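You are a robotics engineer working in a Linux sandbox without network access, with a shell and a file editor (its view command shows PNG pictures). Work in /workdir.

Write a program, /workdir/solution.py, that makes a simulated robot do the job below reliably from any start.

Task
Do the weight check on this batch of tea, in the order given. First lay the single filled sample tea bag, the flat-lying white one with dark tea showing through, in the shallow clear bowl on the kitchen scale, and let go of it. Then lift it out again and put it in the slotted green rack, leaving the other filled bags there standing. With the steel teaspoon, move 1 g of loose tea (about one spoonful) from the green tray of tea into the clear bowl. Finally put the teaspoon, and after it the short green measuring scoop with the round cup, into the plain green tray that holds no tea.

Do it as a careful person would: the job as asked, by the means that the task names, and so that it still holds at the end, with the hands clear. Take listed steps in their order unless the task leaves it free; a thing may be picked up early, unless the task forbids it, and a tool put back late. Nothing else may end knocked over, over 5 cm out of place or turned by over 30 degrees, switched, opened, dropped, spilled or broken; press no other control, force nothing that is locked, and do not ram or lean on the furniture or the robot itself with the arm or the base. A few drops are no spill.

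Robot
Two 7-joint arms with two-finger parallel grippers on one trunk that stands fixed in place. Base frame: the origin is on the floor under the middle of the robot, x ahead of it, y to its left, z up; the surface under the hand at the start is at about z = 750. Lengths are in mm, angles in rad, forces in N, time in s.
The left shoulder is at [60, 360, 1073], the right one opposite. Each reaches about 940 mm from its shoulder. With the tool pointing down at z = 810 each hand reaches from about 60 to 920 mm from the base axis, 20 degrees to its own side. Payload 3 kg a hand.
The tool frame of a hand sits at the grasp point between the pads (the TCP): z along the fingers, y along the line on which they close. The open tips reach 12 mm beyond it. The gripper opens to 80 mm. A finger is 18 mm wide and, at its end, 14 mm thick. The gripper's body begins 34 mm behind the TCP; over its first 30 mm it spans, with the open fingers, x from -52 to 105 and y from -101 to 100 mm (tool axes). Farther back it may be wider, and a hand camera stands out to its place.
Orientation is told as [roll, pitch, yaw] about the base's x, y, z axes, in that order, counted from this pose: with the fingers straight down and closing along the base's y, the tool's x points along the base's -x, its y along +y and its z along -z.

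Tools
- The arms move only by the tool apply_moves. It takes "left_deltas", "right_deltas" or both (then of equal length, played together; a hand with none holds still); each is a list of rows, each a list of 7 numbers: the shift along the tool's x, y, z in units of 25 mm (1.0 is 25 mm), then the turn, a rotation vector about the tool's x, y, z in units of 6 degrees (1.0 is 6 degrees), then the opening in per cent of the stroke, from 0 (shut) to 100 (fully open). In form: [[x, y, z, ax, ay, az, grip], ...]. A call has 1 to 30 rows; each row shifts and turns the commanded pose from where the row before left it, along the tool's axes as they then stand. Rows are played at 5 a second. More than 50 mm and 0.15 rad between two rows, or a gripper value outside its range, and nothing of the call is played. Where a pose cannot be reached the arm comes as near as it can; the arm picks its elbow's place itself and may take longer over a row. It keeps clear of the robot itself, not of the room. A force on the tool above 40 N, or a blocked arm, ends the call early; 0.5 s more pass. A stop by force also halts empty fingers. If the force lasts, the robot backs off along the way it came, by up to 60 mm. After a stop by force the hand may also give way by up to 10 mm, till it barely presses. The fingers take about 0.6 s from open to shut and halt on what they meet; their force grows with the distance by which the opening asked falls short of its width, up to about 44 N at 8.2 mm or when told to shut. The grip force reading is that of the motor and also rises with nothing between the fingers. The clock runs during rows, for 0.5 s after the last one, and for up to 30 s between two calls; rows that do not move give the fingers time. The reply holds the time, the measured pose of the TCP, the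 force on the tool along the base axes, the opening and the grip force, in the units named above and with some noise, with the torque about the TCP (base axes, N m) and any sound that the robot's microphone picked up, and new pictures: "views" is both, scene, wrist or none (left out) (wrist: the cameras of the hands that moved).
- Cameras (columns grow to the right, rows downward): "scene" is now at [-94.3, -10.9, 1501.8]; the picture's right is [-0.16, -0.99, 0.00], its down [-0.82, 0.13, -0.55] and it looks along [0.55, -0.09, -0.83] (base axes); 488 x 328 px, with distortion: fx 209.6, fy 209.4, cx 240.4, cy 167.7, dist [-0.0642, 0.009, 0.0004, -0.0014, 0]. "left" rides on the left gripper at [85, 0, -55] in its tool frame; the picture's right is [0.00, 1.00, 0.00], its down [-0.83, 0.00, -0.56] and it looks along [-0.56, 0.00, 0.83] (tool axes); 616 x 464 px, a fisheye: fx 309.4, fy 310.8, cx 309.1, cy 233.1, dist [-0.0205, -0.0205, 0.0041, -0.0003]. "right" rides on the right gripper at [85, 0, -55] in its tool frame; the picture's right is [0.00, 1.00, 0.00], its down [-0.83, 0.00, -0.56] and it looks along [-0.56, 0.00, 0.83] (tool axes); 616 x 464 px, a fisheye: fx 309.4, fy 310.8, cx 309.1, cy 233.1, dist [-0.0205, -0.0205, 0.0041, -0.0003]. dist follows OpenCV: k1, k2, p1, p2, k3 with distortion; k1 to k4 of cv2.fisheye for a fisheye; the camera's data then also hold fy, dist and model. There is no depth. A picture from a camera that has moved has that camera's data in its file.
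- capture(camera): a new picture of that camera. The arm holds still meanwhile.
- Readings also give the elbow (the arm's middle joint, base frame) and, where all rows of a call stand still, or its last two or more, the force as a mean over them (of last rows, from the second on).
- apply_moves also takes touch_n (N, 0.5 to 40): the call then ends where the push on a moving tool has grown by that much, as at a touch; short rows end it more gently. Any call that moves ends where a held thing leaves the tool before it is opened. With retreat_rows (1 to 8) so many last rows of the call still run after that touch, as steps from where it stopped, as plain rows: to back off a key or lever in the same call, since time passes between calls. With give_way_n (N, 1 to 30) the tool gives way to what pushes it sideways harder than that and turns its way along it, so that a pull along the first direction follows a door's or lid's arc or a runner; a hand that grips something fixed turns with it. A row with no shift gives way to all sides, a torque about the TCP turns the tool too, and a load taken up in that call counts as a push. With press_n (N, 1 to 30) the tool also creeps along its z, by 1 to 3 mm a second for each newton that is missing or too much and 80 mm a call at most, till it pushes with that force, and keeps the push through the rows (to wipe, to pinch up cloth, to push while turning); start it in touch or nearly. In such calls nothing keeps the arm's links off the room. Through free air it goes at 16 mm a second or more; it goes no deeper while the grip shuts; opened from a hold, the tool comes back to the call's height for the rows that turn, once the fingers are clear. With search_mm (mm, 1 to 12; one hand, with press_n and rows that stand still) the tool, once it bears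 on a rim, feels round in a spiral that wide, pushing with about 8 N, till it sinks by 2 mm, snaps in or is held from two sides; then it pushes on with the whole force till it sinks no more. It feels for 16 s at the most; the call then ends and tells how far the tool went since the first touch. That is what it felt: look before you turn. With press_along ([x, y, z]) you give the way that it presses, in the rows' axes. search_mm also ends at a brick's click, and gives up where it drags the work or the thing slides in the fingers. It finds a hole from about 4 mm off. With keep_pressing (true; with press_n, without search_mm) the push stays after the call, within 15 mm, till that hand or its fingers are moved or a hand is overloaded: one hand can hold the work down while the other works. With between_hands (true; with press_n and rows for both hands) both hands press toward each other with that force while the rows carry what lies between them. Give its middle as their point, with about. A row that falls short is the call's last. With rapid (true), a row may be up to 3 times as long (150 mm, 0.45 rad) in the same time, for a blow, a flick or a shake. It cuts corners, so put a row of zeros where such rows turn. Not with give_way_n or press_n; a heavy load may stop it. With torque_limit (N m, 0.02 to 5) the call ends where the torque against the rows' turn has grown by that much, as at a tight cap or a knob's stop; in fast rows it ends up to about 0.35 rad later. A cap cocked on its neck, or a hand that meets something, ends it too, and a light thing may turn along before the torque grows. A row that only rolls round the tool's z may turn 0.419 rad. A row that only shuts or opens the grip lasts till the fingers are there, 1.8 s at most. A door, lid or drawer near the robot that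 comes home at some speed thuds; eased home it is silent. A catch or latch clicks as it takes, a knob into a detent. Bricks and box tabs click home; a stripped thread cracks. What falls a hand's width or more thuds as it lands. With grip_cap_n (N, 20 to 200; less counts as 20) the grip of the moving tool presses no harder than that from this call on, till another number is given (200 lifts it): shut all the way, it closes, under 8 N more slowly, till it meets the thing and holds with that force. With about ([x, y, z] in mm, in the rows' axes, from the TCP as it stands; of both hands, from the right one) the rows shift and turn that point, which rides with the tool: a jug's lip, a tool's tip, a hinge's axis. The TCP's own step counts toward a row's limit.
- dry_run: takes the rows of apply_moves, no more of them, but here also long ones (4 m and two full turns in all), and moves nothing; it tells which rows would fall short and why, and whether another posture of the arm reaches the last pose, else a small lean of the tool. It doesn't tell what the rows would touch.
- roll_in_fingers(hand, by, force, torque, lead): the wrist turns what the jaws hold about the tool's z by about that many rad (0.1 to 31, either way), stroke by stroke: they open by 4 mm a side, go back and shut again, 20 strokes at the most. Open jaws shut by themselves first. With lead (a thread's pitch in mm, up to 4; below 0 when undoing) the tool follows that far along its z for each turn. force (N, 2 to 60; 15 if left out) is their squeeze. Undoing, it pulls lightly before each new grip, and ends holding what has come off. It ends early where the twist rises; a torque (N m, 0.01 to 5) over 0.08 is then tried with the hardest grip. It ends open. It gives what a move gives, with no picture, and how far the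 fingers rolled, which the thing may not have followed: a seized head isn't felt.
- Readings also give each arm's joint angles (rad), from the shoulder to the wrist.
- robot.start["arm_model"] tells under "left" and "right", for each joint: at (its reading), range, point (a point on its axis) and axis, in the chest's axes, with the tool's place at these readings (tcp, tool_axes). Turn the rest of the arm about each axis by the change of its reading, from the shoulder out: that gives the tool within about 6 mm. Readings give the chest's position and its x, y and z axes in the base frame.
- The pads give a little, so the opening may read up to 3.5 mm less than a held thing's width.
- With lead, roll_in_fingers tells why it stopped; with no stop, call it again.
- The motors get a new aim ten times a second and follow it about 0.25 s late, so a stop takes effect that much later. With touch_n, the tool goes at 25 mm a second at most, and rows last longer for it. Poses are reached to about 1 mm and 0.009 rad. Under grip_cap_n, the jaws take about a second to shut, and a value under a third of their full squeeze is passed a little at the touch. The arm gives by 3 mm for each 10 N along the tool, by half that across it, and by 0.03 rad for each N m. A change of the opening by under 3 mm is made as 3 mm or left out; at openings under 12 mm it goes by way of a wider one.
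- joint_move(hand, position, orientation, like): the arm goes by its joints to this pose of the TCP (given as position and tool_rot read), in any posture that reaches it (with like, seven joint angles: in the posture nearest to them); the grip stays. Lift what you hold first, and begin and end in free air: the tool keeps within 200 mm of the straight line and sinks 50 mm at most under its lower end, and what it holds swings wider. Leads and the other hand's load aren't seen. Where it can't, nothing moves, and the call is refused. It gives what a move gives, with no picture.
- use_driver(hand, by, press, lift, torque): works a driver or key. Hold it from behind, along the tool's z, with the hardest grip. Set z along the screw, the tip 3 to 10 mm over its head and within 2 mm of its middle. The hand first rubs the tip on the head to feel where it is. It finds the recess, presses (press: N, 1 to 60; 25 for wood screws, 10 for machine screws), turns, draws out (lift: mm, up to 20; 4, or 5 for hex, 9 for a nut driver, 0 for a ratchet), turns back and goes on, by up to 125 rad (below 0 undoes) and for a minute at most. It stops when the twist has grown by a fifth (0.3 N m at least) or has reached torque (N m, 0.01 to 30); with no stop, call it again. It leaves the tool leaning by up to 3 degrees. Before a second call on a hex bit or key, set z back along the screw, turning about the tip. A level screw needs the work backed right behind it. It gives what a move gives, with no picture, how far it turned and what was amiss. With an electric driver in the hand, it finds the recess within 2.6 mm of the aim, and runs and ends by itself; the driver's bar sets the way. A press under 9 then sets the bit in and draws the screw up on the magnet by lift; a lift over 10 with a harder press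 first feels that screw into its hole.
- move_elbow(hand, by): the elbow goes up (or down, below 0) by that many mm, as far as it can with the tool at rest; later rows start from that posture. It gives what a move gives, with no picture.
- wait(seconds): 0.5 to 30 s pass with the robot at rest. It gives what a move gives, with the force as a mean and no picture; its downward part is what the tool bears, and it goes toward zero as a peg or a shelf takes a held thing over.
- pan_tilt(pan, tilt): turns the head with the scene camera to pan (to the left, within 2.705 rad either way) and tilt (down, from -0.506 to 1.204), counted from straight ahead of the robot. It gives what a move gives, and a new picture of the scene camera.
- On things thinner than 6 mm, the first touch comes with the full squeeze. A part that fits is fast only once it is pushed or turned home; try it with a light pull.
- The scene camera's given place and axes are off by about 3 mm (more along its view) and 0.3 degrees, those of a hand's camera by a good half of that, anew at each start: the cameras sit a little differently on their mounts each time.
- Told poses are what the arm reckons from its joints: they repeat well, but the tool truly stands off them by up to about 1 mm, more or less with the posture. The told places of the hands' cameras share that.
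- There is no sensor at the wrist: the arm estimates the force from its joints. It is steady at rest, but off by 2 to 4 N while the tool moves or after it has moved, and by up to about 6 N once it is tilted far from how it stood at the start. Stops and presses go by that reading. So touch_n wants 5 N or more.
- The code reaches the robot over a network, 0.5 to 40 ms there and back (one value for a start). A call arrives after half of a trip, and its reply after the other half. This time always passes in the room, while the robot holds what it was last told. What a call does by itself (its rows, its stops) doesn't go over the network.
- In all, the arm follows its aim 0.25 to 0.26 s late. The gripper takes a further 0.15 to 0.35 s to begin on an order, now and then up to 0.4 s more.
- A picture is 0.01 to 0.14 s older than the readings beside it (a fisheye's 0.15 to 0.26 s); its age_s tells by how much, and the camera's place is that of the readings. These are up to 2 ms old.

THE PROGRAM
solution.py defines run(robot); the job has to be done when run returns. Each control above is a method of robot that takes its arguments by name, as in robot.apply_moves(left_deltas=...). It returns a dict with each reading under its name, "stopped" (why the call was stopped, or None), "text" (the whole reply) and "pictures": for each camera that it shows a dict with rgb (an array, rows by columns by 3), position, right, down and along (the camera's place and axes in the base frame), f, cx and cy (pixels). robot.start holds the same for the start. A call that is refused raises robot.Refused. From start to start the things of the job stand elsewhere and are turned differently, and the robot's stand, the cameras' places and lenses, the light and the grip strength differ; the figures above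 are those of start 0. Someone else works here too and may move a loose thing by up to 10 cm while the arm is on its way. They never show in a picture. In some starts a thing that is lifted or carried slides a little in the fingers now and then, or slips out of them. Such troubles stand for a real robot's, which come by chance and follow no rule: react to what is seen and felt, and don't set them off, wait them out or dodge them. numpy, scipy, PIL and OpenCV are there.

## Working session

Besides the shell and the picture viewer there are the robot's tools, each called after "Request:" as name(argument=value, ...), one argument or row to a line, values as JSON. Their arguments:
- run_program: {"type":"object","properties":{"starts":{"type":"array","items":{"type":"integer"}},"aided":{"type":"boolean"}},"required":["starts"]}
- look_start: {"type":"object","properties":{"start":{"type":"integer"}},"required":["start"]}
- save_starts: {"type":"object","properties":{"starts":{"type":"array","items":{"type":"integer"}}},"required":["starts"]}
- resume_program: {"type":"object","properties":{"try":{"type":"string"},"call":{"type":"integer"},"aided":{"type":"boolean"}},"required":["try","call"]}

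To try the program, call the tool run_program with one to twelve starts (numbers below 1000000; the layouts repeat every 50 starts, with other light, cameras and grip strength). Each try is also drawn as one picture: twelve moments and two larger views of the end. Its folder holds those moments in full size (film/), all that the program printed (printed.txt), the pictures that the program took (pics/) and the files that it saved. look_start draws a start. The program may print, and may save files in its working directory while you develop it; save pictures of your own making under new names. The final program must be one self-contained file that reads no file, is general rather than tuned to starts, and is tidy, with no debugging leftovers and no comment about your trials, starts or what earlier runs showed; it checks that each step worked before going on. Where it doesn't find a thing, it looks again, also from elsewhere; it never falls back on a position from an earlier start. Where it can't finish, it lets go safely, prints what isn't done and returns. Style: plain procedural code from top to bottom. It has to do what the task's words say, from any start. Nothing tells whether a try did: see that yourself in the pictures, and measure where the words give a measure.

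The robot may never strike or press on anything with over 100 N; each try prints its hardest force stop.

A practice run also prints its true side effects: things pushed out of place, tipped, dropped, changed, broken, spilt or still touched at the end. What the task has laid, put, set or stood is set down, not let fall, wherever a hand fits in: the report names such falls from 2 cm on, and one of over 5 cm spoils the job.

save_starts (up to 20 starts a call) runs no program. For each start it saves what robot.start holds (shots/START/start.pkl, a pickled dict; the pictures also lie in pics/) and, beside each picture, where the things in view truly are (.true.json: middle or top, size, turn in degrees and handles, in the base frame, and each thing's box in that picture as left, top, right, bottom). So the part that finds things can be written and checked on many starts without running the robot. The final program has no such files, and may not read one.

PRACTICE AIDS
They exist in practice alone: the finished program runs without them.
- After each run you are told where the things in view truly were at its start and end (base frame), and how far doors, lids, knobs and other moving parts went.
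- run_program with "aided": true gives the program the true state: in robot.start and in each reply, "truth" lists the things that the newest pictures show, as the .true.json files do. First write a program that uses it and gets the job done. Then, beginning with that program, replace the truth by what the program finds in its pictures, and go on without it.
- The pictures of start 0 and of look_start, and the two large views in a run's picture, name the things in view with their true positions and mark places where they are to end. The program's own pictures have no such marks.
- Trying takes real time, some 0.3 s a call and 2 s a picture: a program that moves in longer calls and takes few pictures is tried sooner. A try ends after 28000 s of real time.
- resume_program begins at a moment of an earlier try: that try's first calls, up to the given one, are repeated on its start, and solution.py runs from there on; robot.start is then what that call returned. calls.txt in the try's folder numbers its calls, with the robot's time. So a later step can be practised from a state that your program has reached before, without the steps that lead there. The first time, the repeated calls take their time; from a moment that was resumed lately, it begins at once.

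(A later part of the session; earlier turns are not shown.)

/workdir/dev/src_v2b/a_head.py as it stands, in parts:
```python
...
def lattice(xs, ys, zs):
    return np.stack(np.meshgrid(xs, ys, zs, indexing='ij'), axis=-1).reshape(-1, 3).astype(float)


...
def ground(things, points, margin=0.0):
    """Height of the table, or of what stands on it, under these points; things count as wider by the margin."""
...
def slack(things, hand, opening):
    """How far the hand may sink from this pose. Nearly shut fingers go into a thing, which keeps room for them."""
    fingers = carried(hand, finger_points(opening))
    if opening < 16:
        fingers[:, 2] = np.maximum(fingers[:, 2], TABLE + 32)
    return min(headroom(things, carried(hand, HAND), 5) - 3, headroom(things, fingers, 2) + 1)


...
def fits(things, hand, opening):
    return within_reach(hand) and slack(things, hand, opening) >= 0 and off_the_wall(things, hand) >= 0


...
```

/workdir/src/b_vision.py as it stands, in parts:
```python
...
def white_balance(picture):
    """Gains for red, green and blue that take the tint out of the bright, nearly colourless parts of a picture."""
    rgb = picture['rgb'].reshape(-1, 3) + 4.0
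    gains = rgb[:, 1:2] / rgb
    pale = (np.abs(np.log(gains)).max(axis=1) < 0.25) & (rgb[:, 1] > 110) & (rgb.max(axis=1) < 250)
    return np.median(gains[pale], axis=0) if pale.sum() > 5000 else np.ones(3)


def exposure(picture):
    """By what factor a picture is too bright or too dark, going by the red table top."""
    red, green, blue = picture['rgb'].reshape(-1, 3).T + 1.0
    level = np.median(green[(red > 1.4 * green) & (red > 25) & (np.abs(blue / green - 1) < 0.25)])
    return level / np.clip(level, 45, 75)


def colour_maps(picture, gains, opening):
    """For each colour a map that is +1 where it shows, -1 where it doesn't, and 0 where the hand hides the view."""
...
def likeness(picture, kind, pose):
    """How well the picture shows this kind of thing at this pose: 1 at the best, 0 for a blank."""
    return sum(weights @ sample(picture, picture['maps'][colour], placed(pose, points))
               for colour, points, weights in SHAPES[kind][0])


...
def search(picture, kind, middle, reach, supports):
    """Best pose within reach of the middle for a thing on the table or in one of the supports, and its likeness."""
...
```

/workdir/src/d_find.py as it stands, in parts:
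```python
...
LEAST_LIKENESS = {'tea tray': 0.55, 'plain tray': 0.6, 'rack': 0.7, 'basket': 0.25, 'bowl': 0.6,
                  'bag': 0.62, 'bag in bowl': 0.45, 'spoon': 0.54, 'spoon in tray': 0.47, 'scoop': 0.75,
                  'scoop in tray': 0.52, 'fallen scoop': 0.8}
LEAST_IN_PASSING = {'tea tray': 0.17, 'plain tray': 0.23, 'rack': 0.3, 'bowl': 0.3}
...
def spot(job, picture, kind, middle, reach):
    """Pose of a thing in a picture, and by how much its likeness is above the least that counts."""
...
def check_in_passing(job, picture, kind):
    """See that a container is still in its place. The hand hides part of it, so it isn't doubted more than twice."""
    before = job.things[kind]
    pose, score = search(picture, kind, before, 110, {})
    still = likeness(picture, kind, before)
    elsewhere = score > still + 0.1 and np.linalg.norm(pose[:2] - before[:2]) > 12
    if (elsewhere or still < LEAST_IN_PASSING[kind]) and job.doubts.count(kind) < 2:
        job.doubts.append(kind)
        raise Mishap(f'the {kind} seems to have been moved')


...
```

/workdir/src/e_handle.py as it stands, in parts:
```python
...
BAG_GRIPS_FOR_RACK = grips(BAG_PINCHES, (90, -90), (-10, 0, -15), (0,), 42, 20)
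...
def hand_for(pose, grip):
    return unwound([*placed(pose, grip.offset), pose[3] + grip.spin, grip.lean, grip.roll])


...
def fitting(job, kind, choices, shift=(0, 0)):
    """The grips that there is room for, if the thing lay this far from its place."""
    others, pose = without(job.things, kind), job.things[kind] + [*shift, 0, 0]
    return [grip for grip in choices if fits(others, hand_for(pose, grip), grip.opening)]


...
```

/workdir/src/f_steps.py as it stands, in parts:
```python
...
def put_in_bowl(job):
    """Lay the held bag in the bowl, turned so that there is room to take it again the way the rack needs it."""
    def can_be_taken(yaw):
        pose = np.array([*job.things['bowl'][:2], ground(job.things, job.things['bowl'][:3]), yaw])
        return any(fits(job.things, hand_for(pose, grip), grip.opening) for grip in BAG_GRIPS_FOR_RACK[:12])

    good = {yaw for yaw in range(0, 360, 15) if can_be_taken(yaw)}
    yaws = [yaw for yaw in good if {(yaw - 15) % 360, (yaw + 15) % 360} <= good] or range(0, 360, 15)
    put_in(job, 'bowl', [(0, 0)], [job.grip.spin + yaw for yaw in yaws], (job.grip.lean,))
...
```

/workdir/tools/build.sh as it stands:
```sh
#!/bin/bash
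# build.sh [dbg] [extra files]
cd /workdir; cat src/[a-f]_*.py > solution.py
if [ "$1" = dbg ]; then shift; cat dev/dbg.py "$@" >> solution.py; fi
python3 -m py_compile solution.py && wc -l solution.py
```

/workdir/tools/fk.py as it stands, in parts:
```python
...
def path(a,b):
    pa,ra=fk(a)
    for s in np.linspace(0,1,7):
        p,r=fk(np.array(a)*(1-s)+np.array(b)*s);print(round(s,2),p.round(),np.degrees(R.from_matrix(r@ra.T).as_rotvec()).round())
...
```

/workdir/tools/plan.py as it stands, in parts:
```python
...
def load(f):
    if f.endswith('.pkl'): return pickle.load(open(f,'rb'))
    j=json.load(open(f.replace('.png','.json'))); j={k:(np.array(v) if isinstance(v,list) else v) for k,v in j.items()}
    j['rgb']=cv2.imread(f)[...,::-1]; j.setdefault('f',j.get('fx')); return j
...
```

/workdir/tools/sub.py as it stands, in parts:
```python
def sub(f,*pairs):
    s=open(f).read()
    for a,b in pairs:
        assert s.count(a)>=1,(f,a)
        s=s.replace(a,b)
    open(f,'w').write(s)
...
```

View /workdir/view/a.png

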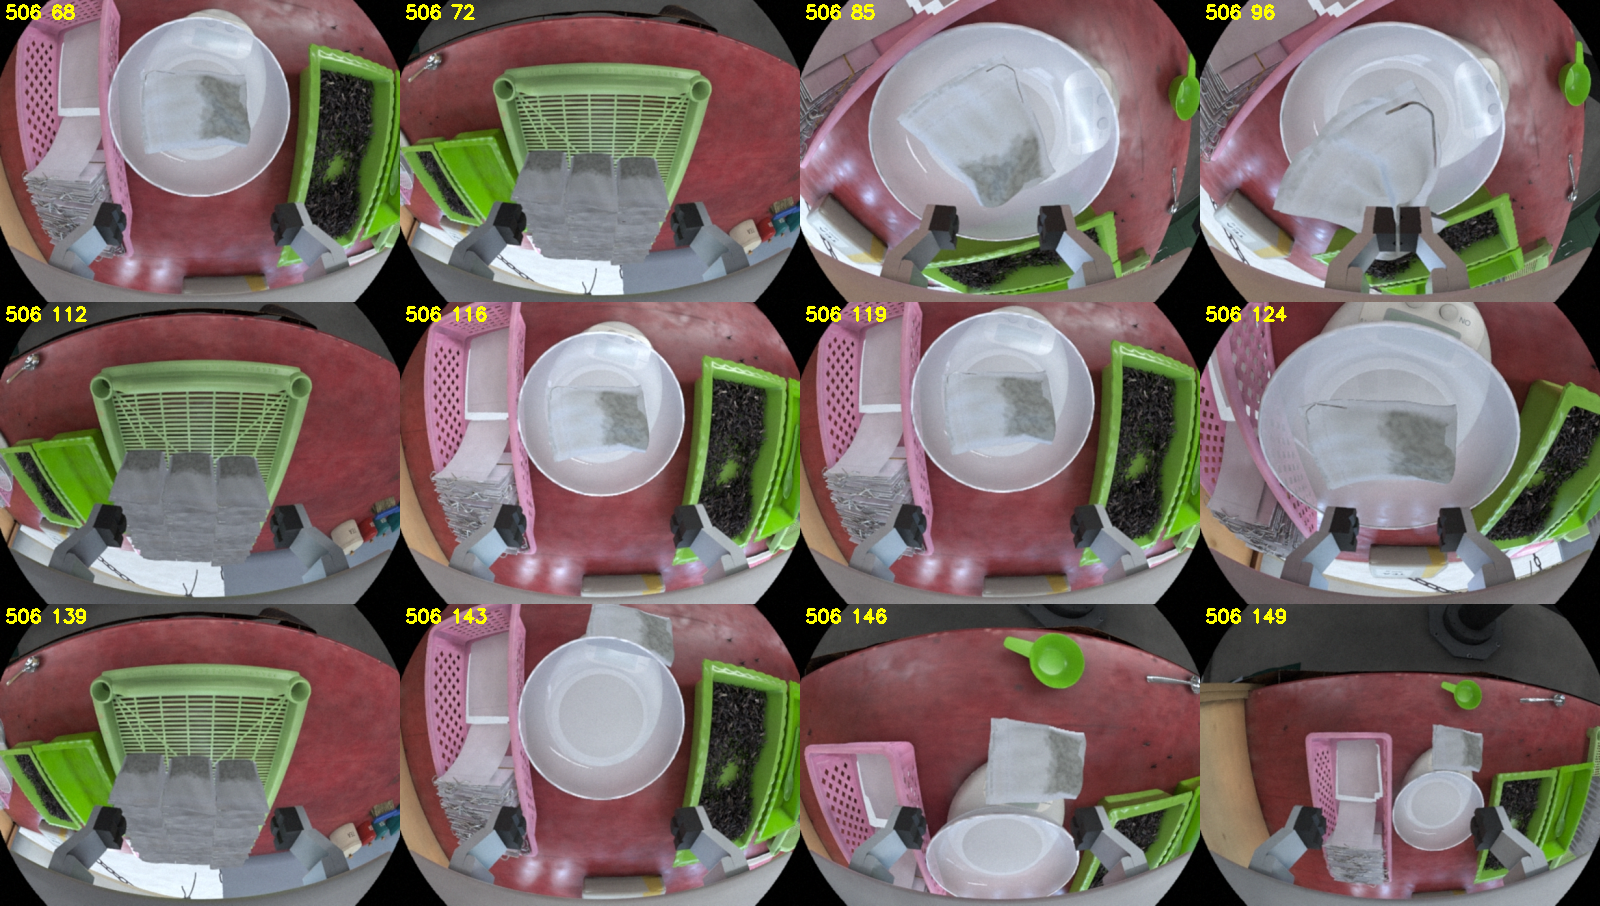

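View /workdir/view/b.png

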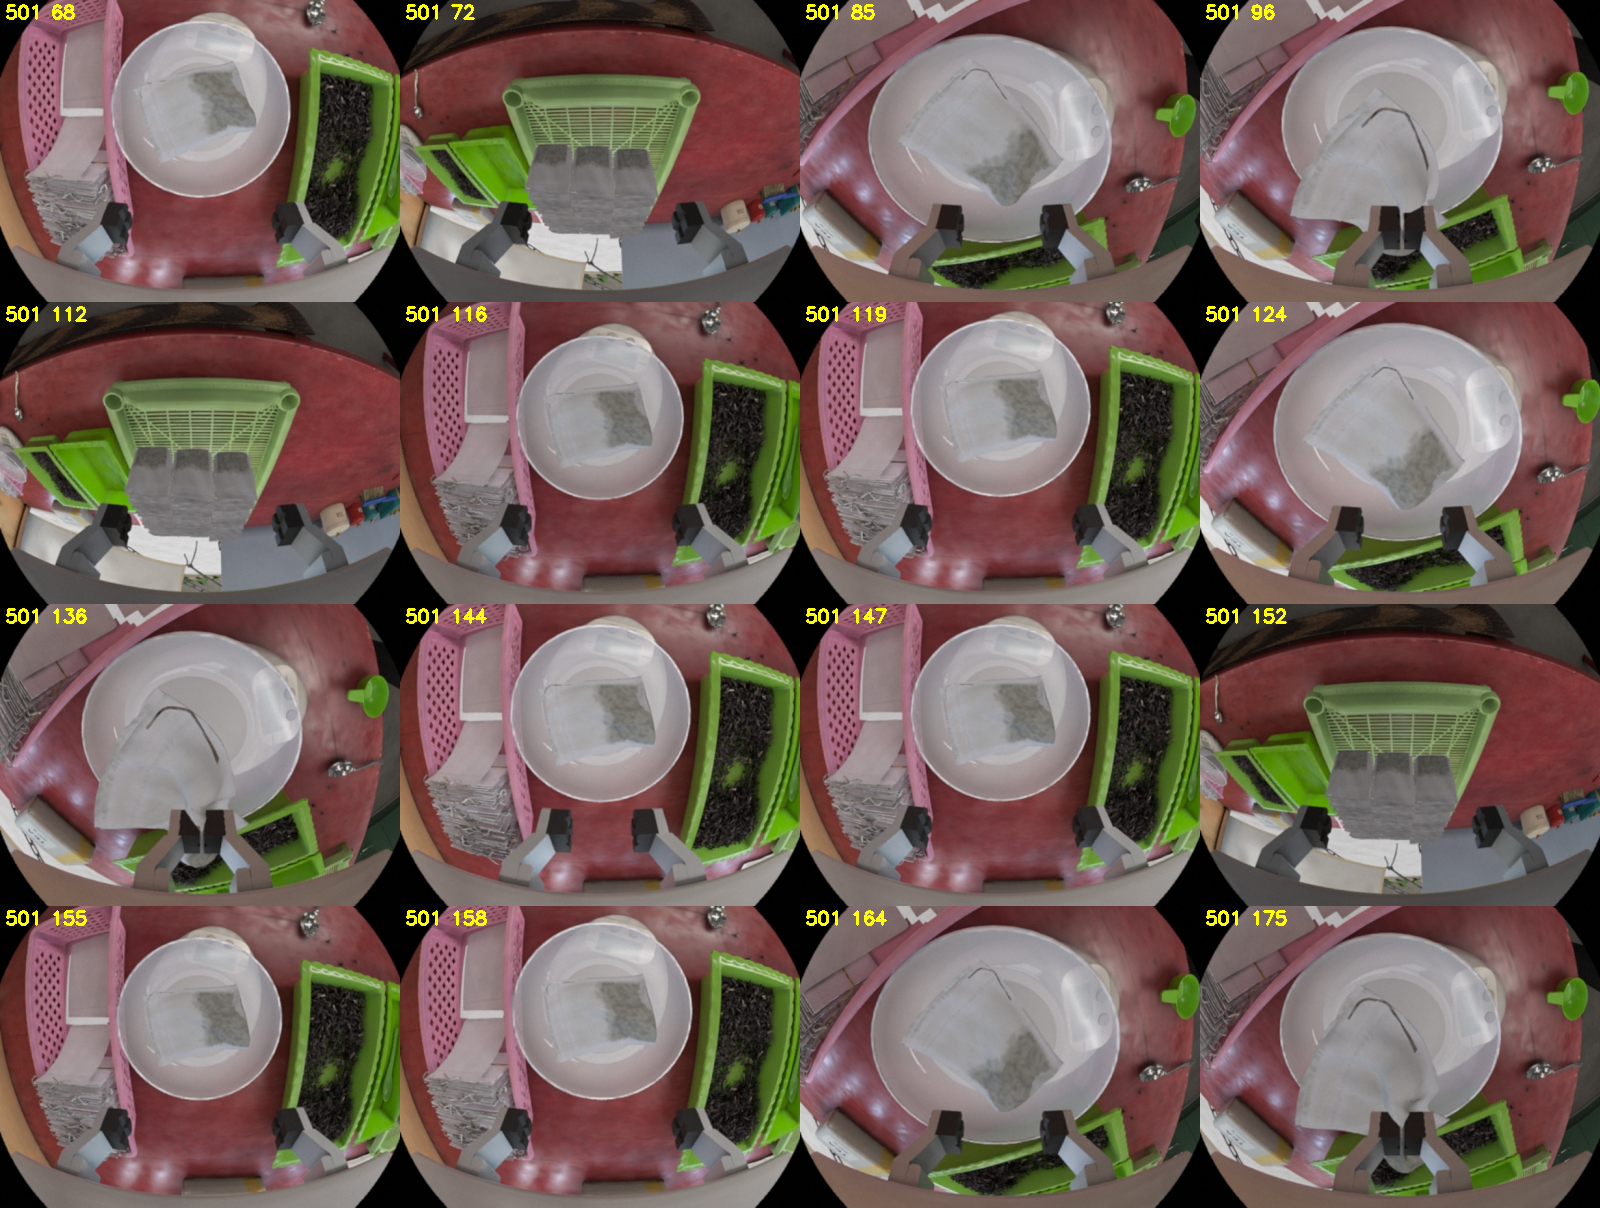

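```bash
cd /workdir; sed -n 1,112p src/b_vision.py; cat runs/089_start501/pics/068_right.json | tr -d ' \n' | cut -c1-600; echo; python3 - <<'E'
import cv2,numpy as np,glob
def m(s,ns):
    T=[]
    for n in ns:
        im=cv2.imread(f'runs/089_start{s}/pics/{n:03d}_right.png'); im=cv2.resize(im,None,fx=.6,fy=.6,interpolation=cv2.INTER_AREA)
        cv2.putText(im,f'{s} {n}',(5,18),0,.6,(0,255,255),2); T.append(im)
    return T
T=m(501,[56,190,206,218,230,241,270,307])
cv2.imwrite('view/b.png',np.vstack([np.hstack(T[i:i+4]) for i in range(0,8,4)]))
E
```

```text
# ---------------------------------------------------------------- seeing

def project(picture, points):
    """Columns and rows at which a hand's fisheye camera shows these points."""
    seen = (points - picture['position']) @ np.array([picture['right'], picture['down'], picture['along']]).T
    radius = np.hypot(seen[..., 0], seen[..., 1]) + 1e-9
    angle = np.minimum(np.arctan2(radius, seen[..., 2]), 1.5)
    scale = angle * np.polyval([*picture['dist'][3::-1], 1.0], angle ** 2) / radius
    return picture['f'] * scale * seen[..., 0] + picture['cx'], picture['fy'] * scale * seen[..., 1] + picture['cy']


def sample(picture, image, points):
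    """Values of an image from this picture at points of the base frame."""
    columns, rows = (np.atleast_2d(values).astype(np.float32) for values in project(picture, points))
    values = cv2.remap(image, columns, rows, cv2.INTER_LINEAR)
    return values if points.ndim == 3 else values[0]


def white_balance(picture):
    """Gains for red, green and blue that take the tint out of the bright, nearly colourless parts of a picture."""
    rgb = picture['rgb'].reshape(-1, 3) + 4.0
    gains = rgb[:, 1:2] / rgb
    pale = (np.abs(np.log(gains)).max(axis=1) < 0.25) & (rgb[:, 1] > 110) & (rgb.max(axis=1) < 250)
    return np.median(gains[pale], axis=0) if pale.sum() > 5000 else np.ones(3)


def exposure(picture):
    """By what factor a picture is too bright or too dark, going by the red table top."""
    red, green, blue = picture['rgb'].reshape(-1, 3).T + 1.0
    level = np.median(green[(red > 1.4 * green) & (red > 25) & (np.abs(blue / green - 1) < 0.25)])
    return level / np.clip(level, 45, 75)


def colour_maps(picture, gains, opening):
    """For each colour a map that is +1 where it shows, -1 where it doesn't, and 0 where the hand hides the view."""
    rgb = cv2.GaussianBlur(picture['rgb'].astype(np.float32), (0, 0), 0.6) + 4
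    # What is burnt out stays as bright as it is, and yellow there is really green.
    burnt = ramp(rgb, 244, 256)
    rgb = rgb * (gains + burnt * np.maximum(1 - gains, 0))
    rgb[..., 0] *= 1 - 0.2 * burnt[..., 1] * (1 - burnt[..., 2])
    red, blue = np.log(rgb[..., 0] / rgb[..., 1]), np.log(rgb[..., 2] / rgb[..., 1])
    light = rgb.max(axis=2)
    neutral = ramp(np.abs(red), 0.25, 0.1) * ramp(np.abs(blue), 0.3, 0.15)
    shade = cv2.GaussianBlur(np.log(rgb + 20), (0, 0), 0.8)
    slope = np.linalg.norm(np.gradient(shade, axis=(0, 1)), axis=(0, 3))
    # Steel mirrors dark things in small patches. Wide dark areas are the floor or the tea.
    gloom = cv2.morphologyEx(((light < 80) & (red < 0.3)).astype(np.uint8), cv2.MORPH_OPEN, np.ones((19, 19)))
    sheen = 1 - ramp(light, 110, 70) * (0.4 + 0.6 * cv2.dilate(gloom, np.ones((7, 7))))
    maps = {
        'contour': ramp(slope, 0.02, 0.08),
        'red': ramp(red, 0.15, 0.35) * ramp(blue, 0.2, 0.1) * ramp(blue, -0.4, -0.25),
        'pink': ramp(red, 0.12, 0.3) * ramp(blue, 0.04, 0.13),
        'green': ramp(red, -0.03, -0.17) * ramp(blue, -0.45, -0.65) * ramp(light, 45, 70),
        'greenish': ramp(red, 0.0, -0.1) * ramp(light, 55, 85),
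        'pale': ramp(red, 0.05, -0.08) * ramp(blue, -0.12, -0.25) * ramp(blue, -0.8, -0.6),
        'white': neutral * ramp(light, 95, 135),
        'grey': neutral * ramp(light, 65, 95),
        'steel': ramp(red, 0.42, 0.2) * ramp(red, -0.3, -0.15) * sheen,
        'not green': ramp(red, -0.3, -0.1) * ramp(red, 0.42, 0.2),
        'dark': ramp(light, 105, 70),
        'coloured': 0.5 + 0.5 * ramp(np.abs(red), 0.15, 0.3),
        'dim': ramp(np.abs(red), 0.3, 0.15) * 3 * np.log(230 / np.clip(light, 90, 230)),
    }
    rows, columns = np.indices(light.shape)
    across, down = (columns - picture['cx']) / picture['f'], (rows - picture['cy']) / picture['fy']
    fingers = (down > 0.24) & (np.abs(across) > np.arctan(opening / 220) - 0.04)
    free = (np.hypot(across, down) < 1.05) & (down < 0.5) & ~fingers
    return {name: ((2 * image - 1) * free).astype(np.float32) for name, image in maps.items()}


def likeness(picture, kind, pose):
    """How well the picture shows this kind of thing at this pose: 1 at the best, 0 for a blank."""
    return sum(weights @ sample(picture, picture['maps'][colour], placed(pose, points))
               for colour, points, weights in SHAPES[kind][0])


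def sharpen(picture, kind, pose):
    """The best pose close to a rough one, and its likeness."""
    def shifted(step):
        return pose + [step[0], step[1], 0, step[2] * (SHAPES[kind][1] > 1)]
    best = minimize(lambda step: -likeness(picture, kind, shifted(step)), np.zeros(3), method='Nelder-Mead',
                    options={'initial_simplex': np.vstack([np.zeros(3), np.diag([2.5, 2.5, 2.0])]) - 0.5,
                             'xatol': 0.1, 'fatol': 1e-4})
    return shifted(best.x), -best.fun


def search(picture, kind, middle, reach, supports):
    """Best pose within reach of the middle for a thing on the table or in one of the supports, and its likeness."""
    cell = 2.5
    parts, period = SHAPES[kind]
    border = int(max(np.linalg.norm(points[:, :2], axis=1).max() for _, points, _ in parts) / cell) + 2
    steps = cell * np.arange(-int(reach / cell) - border, int(reach / cell) + border + 1)
    floor = lattice(middle[0] + steps, middle[1] + steps, [0]).reshape(len(steps), len(steps), 3)
    floor[..., 2] = ground(supports, floor)
    plans = [cv2.GaussianBlur(sample(picture, picture['maps'][colour], floor + UP * points[:, 2].mean()), (0, 0), 0.6)
             for colour, points, _ in parts]
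    floor = floor[border:-border, border:-border]
    found = []
    for yaw in range(0, period, 4):
        total = 0
        for plan, (_, points, weights) in zip(plans, parts):
            kernel = np.zeros((2 * border + 1, 2 * border + 1), np.float32)
            cells = np.rint(points @ turn(yaw).T / cell).astype(int) + border
            np.add.at(kernel, (cells[:, 0], cells[:, 1]), weights)
            total = total + cv2.filter2D(plan, -1, kernel)[border:-border, border:-border]
        total = np.where(floor[..., 2] < TABLE + 50, total, -1)
        at = np.unravel_index(np.argmax(total), total.shape)
        found.append((total[at], np.array([*floor[at], wrap(yaw + 45, period) - 45 if period > 1 else 0])))
    found.sort(key=lambda entry: -entry[0])
    return max((sharpen(picture, kind, pose) for _, pose in found[:4]), key=lambda entry: entry[1])
{"position":[704.2,-262.0,984.4],"right":[-0.0019,1.0,0.0004],"down":[0.9455,0.0017,0.3256],"along":[0.3255,0.001,-0.9455],"f":309.4,"cx":309.1,"cy":233.1,"fy":310.8,"dist":[-0.0205,-0.0205,0.0041,-0.0003],"model":"fisheye","age_s":0.183}
```

View /workdir/view/b.png

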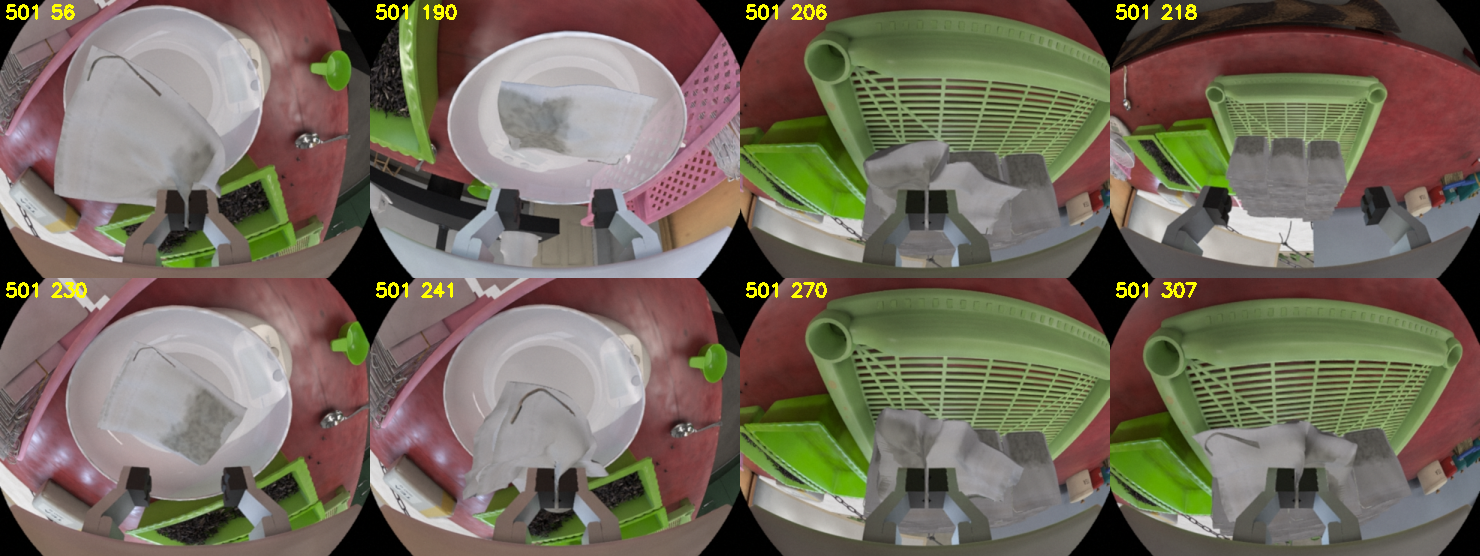

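```bash
cd /workdir; cat > tools/off.py <<'E'
import glob,json,numpy as np,cv2
exec(''.join(open(f).read() for f in sorted(glob.glob('/workdir/src/[a-f]_*.py'))))
np.set_printoptions(precision=1,suppress=True,linewidth=200)
def raw(d,n):
    p={k:(np.array(v) if isinstance(v,list) else v) for k,v in json.load(open(f'{d}/pics/{n:03d}_right.json')).items()}
    p['rgb']=cv2.imread(f'{d}/pics/{n:03d}_right.png')[...,::-1].copy(); return p
def pic(d,n,opening=80):
    p0=raw(d,0); g=white_balance(p0)/exposure(p0); p=raw(d,n); p['maps']=colour_maps(p,g,opening); return p
def layout(dx,dy):
    return {k:np.array(v,float)+[dx,dy,0,0] for k,v in {'tea tray':[752,-80,750,1],'plain tray':[741,86,750,3],'rack':[588,315,750,0],'basket':[697,-412,750,-1],'bowl':[679,-264,750,0]}.items()}
E
cat > /tmp/a.py <<'E'
exec(open('/workdir/tools/off.py').read())
for s,(dx,dy),ns in ((501,(50,0),[68,79,108,119,147,158,186]),(506,(0,-50),[68,79,108,119])):
    d=f'runs/089_start{s}'; th=layout(dx,dy)
    th['bowl']=search(pic(d,33 if 0 else ns[0]),'bowl',th['bowl'],60,{})[0]
    print(s,'bowl',th['bowl'])
    for n in ns:
        job=SimpleNamespace(things=dict(th)); p=pic(d,n)
        pose,sur=spot(job,p,'bag',np.array([*th['bowl'][:3],90]),130); job.things['bag']=pose
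        f=fitting(job,'bag',BAG_GRIPS_FOR_RACK)
        print(n,(pose-[*th['bowl'][:3],0]),round(sur,2),len(f),[(g.offset[0],g.spin,g.lean) for g in f[:4]], [round(slack(th,hand_for(pose,g),42)) for g in BAG_GRIPS_FOR_RACK[:24]])
d='runs/089_start501'; th=layout(50,0)
r=search(pic(d,218),'rack',th['rack'],100,{}); print(r)
for n in (206,270,307):
    p=pic(d,n,2); print(n,p['position'],likeness(p,'rack',r[0]),search(p,'rack',r[0],110,{}))
E
python3 /tmp/a.py
```

```text
501 bowl [ 726.3 -262.1  750.     0. ]
68 [ -1.7  -3.6  35.  109.2] 0.46 1 [(np.float64(10.0), 90, -15)] [-9, -12, 3, -17, -12, -19, -13, -12, -13, -17, -12, -19, -3, -2, -4, -3, -2, -4, -14, -13, -15, -14, -13, -15]
79 [ -1.8  -3.8  35.  109.2] 0.46 1 [(np.float64(10.0), 90, -15)] [-9, -12, 3, -17, -12, -19, -13, -12, -13, -17, -12, -19, -3, -2, -4, -3, -2, -4, -14, -13, -15, -14, -13, -15]
108 [  5.   -0.3  35.  104.4] 0.42 4 [(np.float64(10.0), 90, -10), (np.float64(10.0), 90, 0), (np.float64(10.0), 90, -15), (np.float64(10.0), -90, 0)] [5, 4, 3, -17, 4, -19, -13, -12, -13, -17, -12, -19, -3, -2, -4, -3, -2, -4, -14, -13, -15, -14, -13, -15]
119 [  5.6  -0.8  35.  105. ] 0.43 4 [(np.float64(10.0), 90, -10), (np.float64(10.0), 90, 0), (np.float64(10.0), 90, -15), (np.float64(10.0), -90, 0)] [5, 4, 3, -17, 4, -19, -13, -12, -13, -17, -12, -19, -3, -2, -4, -3, -2, -4, -14, -13, -15, -14, -13, -15]
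147 [  5.4  -1.   35.  103.9] 0.43 2 [(np.float64(10.0), 90, -10), (np.float64(10.0), 90, -15)] [5, -12, 3, -17, -12, -19, -13, -12, -13, -17, -12, -19, -3, -2, -4, -3, -2, -4, -14, -13, -15, -14, -13, -15]
158 [  5.6  -0.7  35.  103.1] 0.43 4 [(np.float64(10.0), 90, -10), (np.float64(10.0), 90, 0), (np.float64(10.0), 90, -15), (np.float64(10.0), -90, 0)] [5, 4, 3, -17, 4, -19, -13, -12, -13, -17, -12, -19, -3, -2, -4, -3, -2, -4, -14, -13, -15, -14, -13, -15]
186 [  6.4  -1.1  35.  111.4] 0.42 4 [(np.float64(10.0), 90, -10), (np.float64(10.0), 90, 0), (np.float64(10.0), 90, -15), (np.float64(10.0), -90, 0)] [5, 4, 4, -17, 4, -19, -9, -12, -7, -17, -12, -19, -3, -2, -4, -3, -2, -4, -14, -13, -15, -14, -13, -15]
506 bowl [ 677.1 -317.9  750.     0. ]
68 [ 0.  -1.6 35.  92.5] 0.44 0 [] [-17, -12, -19, -13, -12, -13, -17, -12, -19, -13, -12, -13, -3, -2, -4, -3, -2, -4, -14, -13, -15, -14, -13, -15]
79 [-0.3 -1.4 35.  92.1] 0.43 0 [] [-17, -12, -19, -13, -12, -13, -17, -12, -19, -13, -12, -13, -3, -2, -4, -3, -2, -4, -14, -13, -15, -14, -13, -15]
108 [ 6.7 -0.3 35.  99.4] 0.39 0 [] [-9, -12, -7, -17, -12, -19, -17, -12, -19, -17, -12, -19, -3, -2, -4, -3, -2, -4, -14, -13, -15, -14, -13, -15]
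119 [ 6.7 -0.1 35.  99.1] 0.39 0 [] [-9, -12, -7, -17, -12, -19, -17, -12, -19, -17, -12, -19, -3, -2, -4, -3, -2, -4, -14, -13, -15, -14, -13, -15]
(array([627.1, 315.4, 750. ,   0.2]), np.float64(0.8304300121449509))
206 [528.6 249.2 891.7] 0.21976270427679956 (array([635.3, 318.1, 750. ,  -0.3]), np.float64(0.6786921816436864))
270 [528.3 247.8 891.7] 0.2205936119595267 (array([635.5, 318.4, 750. ,  -0.2]), np.float64(0.6782286221016763))
307 [528.3 255.8 900.3] 0.40901221237833896 (array([635.4, 317.7, 750. ,  -0.2]), np.float64(0.9195008797939853))
```

```bash
cd /workdir; cat > /tmp/a.py <<'E'
exec(open('/workdir/tools/off.py').read())
d='runs/089_start506'; th=layout(0,-50)
for n in (146,149,152,156,169,172,175,186,189):
    p=pic(d,n); job=SimpleNamespace(things=dict(th))
    print(n,p['position'],search(p,'bag',np.array([576,-277,750.]),130,th), search(p,'bag',np.array([576,-277,750.]),130,{}), search(p,'bag',p['position']+[40,0,0],260,th))
rng=np.random.default_rng(0)
for dx,dy in ((50,0),(0,-50),(-50,-100),(50,-100)):
  th=layout(dx,dy); out=[]
  for yaw in range(0,360,15):
    ok=0
    for k in range(20):
        pose=np.array([*(th['bowl'][:2]+rng.uniform(-7,7,2)),785,yaw+rng.uniform(-12,12)])
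        ok+=any(fits(th,hand_for(pose,g),42) for g in BAG_GRIPS_FOR_RACK)
    def can(yaw):
        pose=np.array([*th['bowl'][:2],785,yaw]); return any(fits(th,hand_for(pose,g),42) for g in BAG_GRIPS_FOR_RACK[:12])
    out.append(f"{yaw}:{ok}{'*' if can(yaw) and can(yaw-15) and can(yaw+15) else ''}")
  print(dx,dy,' '.join(out))
E
time python3 /tmp/a.py
```

```text
146 [ 504.9 -317.1  950. ] (array([ 576.5, -277.9,  750. ,   83.9]), np.float64(0.6172410121287194)) (array([ 576.8, -277.8,  750. ,   84.1]), np.float64(0.6176392399506683)) (array([ 576.7, -277.8,  750. ,   84.1]), np.float64(0.6174104557346636))
149 [ 499.7 -381.  1109.1] (array([ 576.6, -277.5,  750. ,   82. ]), np.float64(0.6531187832011844)) (array([ 576.6, -277.4,  750. ,   82. ]), np.float64(0.6532640231230344)) (array([ 576.6, -277.4,  750. ,   82. ]), np.float64(0.6531537724423487))
152 [ 616.8 -350.3 1098.4] (array([ 581.5, -286.3,  782. ,   77.3]), np.float64(0.5990141584890414)) (array([ 573.1, -278.9,  750. ,   81.7]), np.float64(0.6316907719645443)) (array([ 573.2, -278.8,  750. ,   81.6]), np.float64(0.6318715168251977))
156 [ 614.5  -31.  1096.2] (array([ 580.6, -263.9,  782. ,   81.5]), np.float64(0.5620014464904284)) (array([ 573.9, -283. ,  750. ,   79.6]), np.float64(0.5516402814545949)) (array([ 580.5, -263.9,  782. ,   81.4]), np.float64(0.5619749670666314))
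169 [ 500.1 -381.7 1109.3] (array([ 576.5, -277.9,  750. ,   81.8]), np.float64(0.6521782036711884)) (array([ 576.4, -277.9,  750. ,   81.8]), np.float64(0.65221735441754)) (array([ 576.4, -277.9,  750. ,   81.8]), np.float64(0.6521730474151609))
172 [ 617.3 -350.5 1097.4] (array([ 581.7, -286.6,  782. ,   77.3]), np.float64(0.5952783573368315)) (array([ 573.5, -278.9,  750. ,   81.6]), np.float64(0.6314075055124249)) (array([ 573.5, -278.9,  750. ,   81.5]), np.float64(0.6314126385586665))
175 [ 613.2  -30.4 1095.3] (array([ 580.4, -264.1,  782. ,   81.6]), np.float64(0.5597685032742197)) (array([ 574.4, -281.9,  750. ,   82. ]), np.float64(0.548037528571521)) (array([ 580.3, -264.1,  782. ,   81.5]), np.float64(0.5596267522862829))
186 [ 549.9 -264.7  980.3] (array([ 575.3, -281.7,  782. ,   80.3]), np.float64(0.6140705722339392)) (array([ 575.6, -282.6,  750. ,   81.9]), np.float64(0.6024033516077248)) (array([ 575.6, -281. ,  782. ,   81.9]), np.float64(0.6165559060949569))
189 [ 498.8 -380.3 1109.4] (array([ 576.4, -277.5,  750. ,   81.8]), np.float64(0.653244560170312)) (array([ 576.5, -277.5,  750. ,   81.7]), np.float64(0.6532680722594605)) (array([ 576.6, -277.4,  750. ,   81.7]), np.float64(0.6532513199846236))
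50 0 0:20* 15:20* 30:20* 45:20* 60:20* 75:13* 90:8* 105:12* 120:18* 135:20* 150:20* 165:20* 180:20* 195:20* 210:20* 225:20* 240:20 255:17 270:7 285:13 300:16 315:20 330:20* 345:20*
0 -50 0:20* 15:20* 30:20* 45:20* 60:19* 75:11* 90:6* 105:11* 120:18* 135:20* 150:20* 165:20* 180:20* 195:20* 210:20* 225:20* 240:20 255:14 270:9 285:10 300:18 315:20 330:20* 345:20*
-50 -100 0:20* 15:20* 30:20* 45:20* 60:19* 75:14* 90:15* 105:11* 120:18* 135:20* 150:20* 165:20* 180:20* 195:20* 210:20* 225:20* 240:20 255:11 270:9 285:11 300:18 315:20 330:20* 345:20*
50 -100 0:20* 15:20* 30:20* 45:20* 60:18* 75:10* 90:9* 105:10* 120:19* 135:20* 150:20* 165:20* 180:20* 195:20* 210:20* 225:20* 240:20 255:15 270:6 285:10 300:13 315:20 330:20* 345:20*
real	0m34.875s
user	0m34.911s
sys	0m0.132s
```

```bash
cd /workdir; python3 - <<'E'
import sys; sys.path.insert(0,'tools')
from sub import sub
sub('src/d_find.py',("""    still = likeness(picture, kind, before)
    elsewhere = score > still + 0.1 and np.linalg.norm(pose[:2] - before[:2]) > 12
    if (elsewhere or still < LEAST_IN_PASSING[kind]) and job.doubts.count(kind) < 2:
""","""    close = np.linalg.norm(pose[:2] - before[:2]) < (20 if kind == 'rack' else 12)
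    still = score if close else likeness(picture, kind, before)
    if still < max(score - 0.1, LEAST_IN_PASSING[kind]) and job.doubts.count(kind) < 2:
"""),("'bag': 0.62","'bag': 0.56"))
sub('src/f_steps.py',("""    def can_be_taken(yaw):
        pose = np.array([*job.things['bowl'][:2], ground(job.things, job.things['bowl'][:3]), yaw])
        return any(fits(job.things, hand_for(pose, grip), grip.opening) for grip in BAG_GRIPS_FOR_RACK[:12])

    good = {yaw for yaw in range(0, 360, 15) if can_be_taken(yaw)}
""","""    def can_be_taken(place, yaw):
        pose = np.array([*place[:2], ground(job.things, place), yaw])
        return any(fits(job.things, hand_for(pose, grip), grip.opening) for grip in BAG_GRIPS_FOR_RACK[:12])

    places = job.things['bowl'][:3] + lattice([-4, 4], [-4, 4], [0])
    good = {yaw for yaw in range(0, 360, 15) if all(can_be_taken(place, yaw) for place in places)}
"""))
E
cat > /tmp/a.py <<'E'
exec(open('/workdir/tools/off.py').read())
import time
def put_in(job,place,spots,spins,leans): print('  yaws',sorted(spins))
for dx,dy in ((50,0),(0,-50),(-50,-100),(50,-100)):
    t=time.time(); put_in_bowl(SimpleNamespace(things=layout(dx,dy),grip=SimpleNamespace(spin=0,lean=0))); print(round(time.time()-t,2))
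L={501:(50,0),506:(0,-50),512:(50,-50),518:(-50,-100),521:(50,0),527:(0,-50),532:(0,-100),538:(-50,-100),542:(-50,0),546:(50,-100)}
for s,(dx,dy) in L.items():
    d=f'runs/089_start{s}'; th=layout(dx,dy)
    if s in(527,546): th['tea tray']=np.array([880,-219,750,-89.] if s==527 else [936,-260,750,-89.])
    ns=sorted(int(f[-13:-10]) for f in glob.glob(d+'/pics/???_right.png'))
    out=[]
    for n in ns[1:3]+[ns[8]]:
        p=pic(d,n); r=search(p,'bag',p['position']+[40,0,0],260,th); out.append(f"{n}:{r[1]:.2f}@{(r[0][:3]-th['bowl'][:3]).round()}")
    print(s,' '.join(out))
E
time python3 /tmp/a.py; grep -c "pick_up bag" runs/08[58]_*/log.txt | sed 's/runs.//; s/.log.txt//' | tr '\n' ' '; grep -h "choose_drop bowl" runs/08[58]_*/log.txt | cut -c1-140 | head -20
```

```text
  yaws [0, 15, 30, 45, 135, 150, 165, 180, 195, 210, 225, 330, 345]
0.21
  yaws [0, 15, 30, 45, 135, 150, 165, 180, 195, 210, 225, 330, 345]
0.2
  yaws [0, 15, 30, 45, 135, 150, 165, 180, 195, 210, 225, 330, 345]
0.2
  yaws [0, 15, 30, 45, 135, 150, 165, 180, 195, 210, 225, 330, 345]
0.21
501 4:0.45@[-76.  -6.  43.] 8:0.28@[ 194. -217.    0.] 30:0.42@[ 113. -255.    0.]
506 4:0.44@[-253.  199.    0.] 8:0.36@[ 160. -227.    0.] 30:0.44@[ 115. -266.    0.]
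512 5:0.36@[-250.   60.    0.] 8:0.45@[-63.  19.  43.] 30:0.41@[ 115. -257.    0.]
518 5:0.45@[-238.   58.    0.] 8:0.46@[ 160. -239.    0.] 31:0.42@[ 116. -260.    0.]
521 4:0.42@[-249.  147.    0.] 8:0.47@[-240.  175.    0.] 30:0.43@[ 116. -265.    0.]
527 4:0.34@[-55.  25.  43.] 8:0.30@[222.   9.  42.] 29:0.92@[-143.  383.    0.]
532 5:0.44@[-69.  21.  43.] 8:0.43@[-60.   4.  43.] 30:0.41@[ 112. -248.    0.]
538 4:0.39@[-247.  204.    0.] 8:0.47@[ 163. -238.    0.] 30:0.39@[  99. -228.    0.]
542 5:0.39@[ 6. 41. 35.] 8:0.44@[ 173. -189.    0.] 30:0.43@[ 111. -246.    0.]
546 5:0.46@[-254.  217.    0.] 8:0.37@[ 121. -229.    0.] 29:1.00@[-141.  381.    0.]
085_start132:2 085_start138:2 085_start38:2 085_start80:2 085_start81:2 085_start82:2 085_start83:3 085_start85:3 085_start86:2 085_start87:4 085_start88:2 085_start89:2 088_start146:2 088_start46:2 088_start77:2 088_start96:2   83.0   choose_drop bowl [(0, 0)] .. (-10) (0) -> [ 655.8 -342.7  806.   -15.   -10.     0. ] 
  83.6   choose_drop bowl [(0, 0)] .. (-10) (0) -> [ 607.4 -343.2  806.   -15.   -10.     0. ] 
  82.6   choose_drop bowl [(0, 0)] .. (-10) (0) -> [ 611.3 -338.4  806.   -30.   -10.     0. ] 
  86.2   choose_drop bowl [(0, 0)] .. (-10) (0) -> [ 612.4 -238.1  806.   -30.   -10.     0. ] 
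  83.6   choose_drop bowl [(0, 0)] .. (-10) (0) -> [ 655.  -242.5  806.   -30.   -10.     0. ] 
  82.9   choose_drop bowl [(0, 0)] .. (-10) (0) -> [ 656.9 -341.2  806.   -15.   -10.     0. ] 
  84.6   choose_drop bowl [(0, 0)] .. (-10) (0) -> [ 607.1 -343.2  806.   -15.   -10.     0. ] 
 135.0   choose_drop bowl [(0, 0)] .. (0) (0) -> [ 637.7 -367.4  806.   -75.     0.     0. ] 
  83.3   choose_drop bowl [(0, 0)] .. (-10) (0) -> [ 614.  -286.3  806.   -30.   -10.     0. ] 
 131.4   choose_drop bowl [(0, 0)] .. (0) (0) -> [ 626.3 -302.8  806.    60.     0.     0. ] 
  82.9   choose_drop bowl [(0, 0)] .. (-10) (0) -> [ 605.7 -341.9  806.   -15.   -10.     0. ] 
  82.8   choose_drop bowl [(0, 0)] .. (-10) (0) -> [ 656.  -242.4  806.   -30.   -10.     0. ] 
 169.0   choose_drop bowl [(0, 0)] .. (0) (0) -> [ 672.1 -242.7  806.   135.     0.     0. ] 
 221.0   choose_drop bowl [(0, 0)] .. (0) (0) -> [ 675.4 -254.5  806.    60.     0.     0. ] 
  85.4   choose_drop bowl [(0, 0)] .. (-10) (0) -> [ 606.3 -342.1  806.   -15.   -10.     0. ] 
  82.3   choose_drop bowl [(0, 0)] .. (-10) (0) -> [ 651.6 -297.9  806.   -15.   -10.     0. ] 
 116.3   choose_drop bowl [(0, 0)] .. (-10) (0) -> [ 707.4 -343.1  806.   -15.   -10.     0. ] 
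 115.3   choose_drop bowl [(0, 0)] .. (-10) (0) -> [ 707.  -342.5  806.   -15.   -10.     0. ] 
 119.3   choose_drop bowl [(0, 0)] .. (-10) (0) -> [ 656.5 -291.5  806.   -30.   -10.     0. ] 
 116.4   choose_drop bowl [(0, 0)] .. (-10) (0) -> [ 707.3 -342.7  806.   -15.   -10.     0. ] 
real	0m47.782s
user	0m47.782s
sys	0m0.140s
```

```bash
cd /workdir; tools/build.sh dbg
```

```text
1403 solution.py
```

Request:
resume_program(
  try="089_start506",
  call=124,
  aided=true,
)

```text
start 506: the program ran to its end; ended at 1022 s after 551 calls; force stops 0; side effects: none; picture: runs/090_start506/film.png
truly, at the start (base frame, mm): sample tea bag middle [540.0, 67.0, 757.0], turned -90.0 degrees; weighing bowl middle [679.0, -314.0, 801.0], turned -90.0 degrees; slotted rack middle [751.0, 265.0, 781.0], turned -90.0 degrees; teaspoon middle [469.0, -72.0, 757.0], turned 98.0 degrees; tea tray middle [752.0, -130.0, 780.0], turned -89.0 degrees; bright green tray middle [741.0, 36.0, 780.0], turned -87.0 degrees; measuring scoop middle [476.0, -275.0, 763.0], turned -108.0 degrees; tare button middle [589.0, -301.0, 772.0], slid to -0.0 (shut 0.0, open 2.0); power button middle [595.0, -281.0, 772.0], slid to -0.0 (shut 0.0, open 2.0); filled tea bag middle [653.0, 173.0, 825.0], turned -89.0 degrees; filled tea bag middle [673.0, 173.0, 825.0], turned -90.0 degrees; filled tea bag middle [660.0, 249.0, 825.0], turned -89.0 degrees; filled tea bag middle [690.0, 173.0, 824.0], turned -89.0 degrees; filled tea bag middle [677.0, 248.0, 826.0], turned -91.0 degrees; filled tea bag middle [707.0, 172.0, 826.0], turned -90.0 degrees; filled tea bag middle [698.0, 249.0, 824.0], turned -89.0 degrees
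truly, at the end (base frame, mm): sample tea bag middle [590.0, 219.0, 782.0]; weighing bowl middle [681.0, -314.0, 801.0], turned -89.0 degrees; slotted rack middle [751.0, 265.0, 781.0], turned -90.0 degrees; teaspoon middle [767.0, 13.0, 761.0], turned 3.0 degrees; tea tray middle [752.0, -130.0, 780.0], turned -89.0 degrees; bright green tray middle [741.0, 36.0, 780.0], turned -87.0 degrees; measuring scoop middle [658.0, 23.0, 767.0], turned -124.0 degrees; tare button middle [589.0, -301.0, 772.0], slid to -0.0 (shut 0.0, open 2.0); power button middle [595.0, -281.0, 772.0], slid to -0.0 (shut 0.0, open 2.0); kitchen scale middle [656.0, -308.0, 766.0], turned -105.0 degrees; empty tea bag middle [626.0, -452.0, 756.0]; empty tea bag middle [627.0, -457.0, 758.0]; empty tea bag middle [637.0, -466.0, 757.0]; pink basket middle [697.0, -463.0, 786.0], turned -91.0 degrees; empty tea bag middle [716.0, -466.0, 797.0]; bag bundle middle [745.0, -464.0, 798.0], turned -91.0 degrees
truly, parts that move: tare button slides from 0 (shut) to 2 (open) mm: -0 at the start, -0 to -0 on the way, -0 at the end; power button slides from 0 (shut) to 2 (open) mm: -0 at the start, -0 to -0 on the way, -0 at the end
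lay_bag_in_bowl: the bag is not in the fingers
lay_bag_in_bowl: the bag is not in the fingers
lay_bag_in_bowl: the bag is not in the fingers
lay_bag_in_bowl: the bag is not in the fingers
lay_bag_in_bowl: the bag is not in the fingers
lay_bag_in_bowl: the bag has to be laid flat first
lay_bag_in_bowl: the bag has to be laid flat first
lay_bag_in_bowl: the bag has not stayed where it was put in the bowl
lay_bag_in_bowl: the bag has not stayed where it was put in the bowl
put_bag_in_rack: stopped in row 6 (right hand): the held thing left the tool; the commanded pose is now the measured one
tea in the bowl: about 0.92 g
done
```

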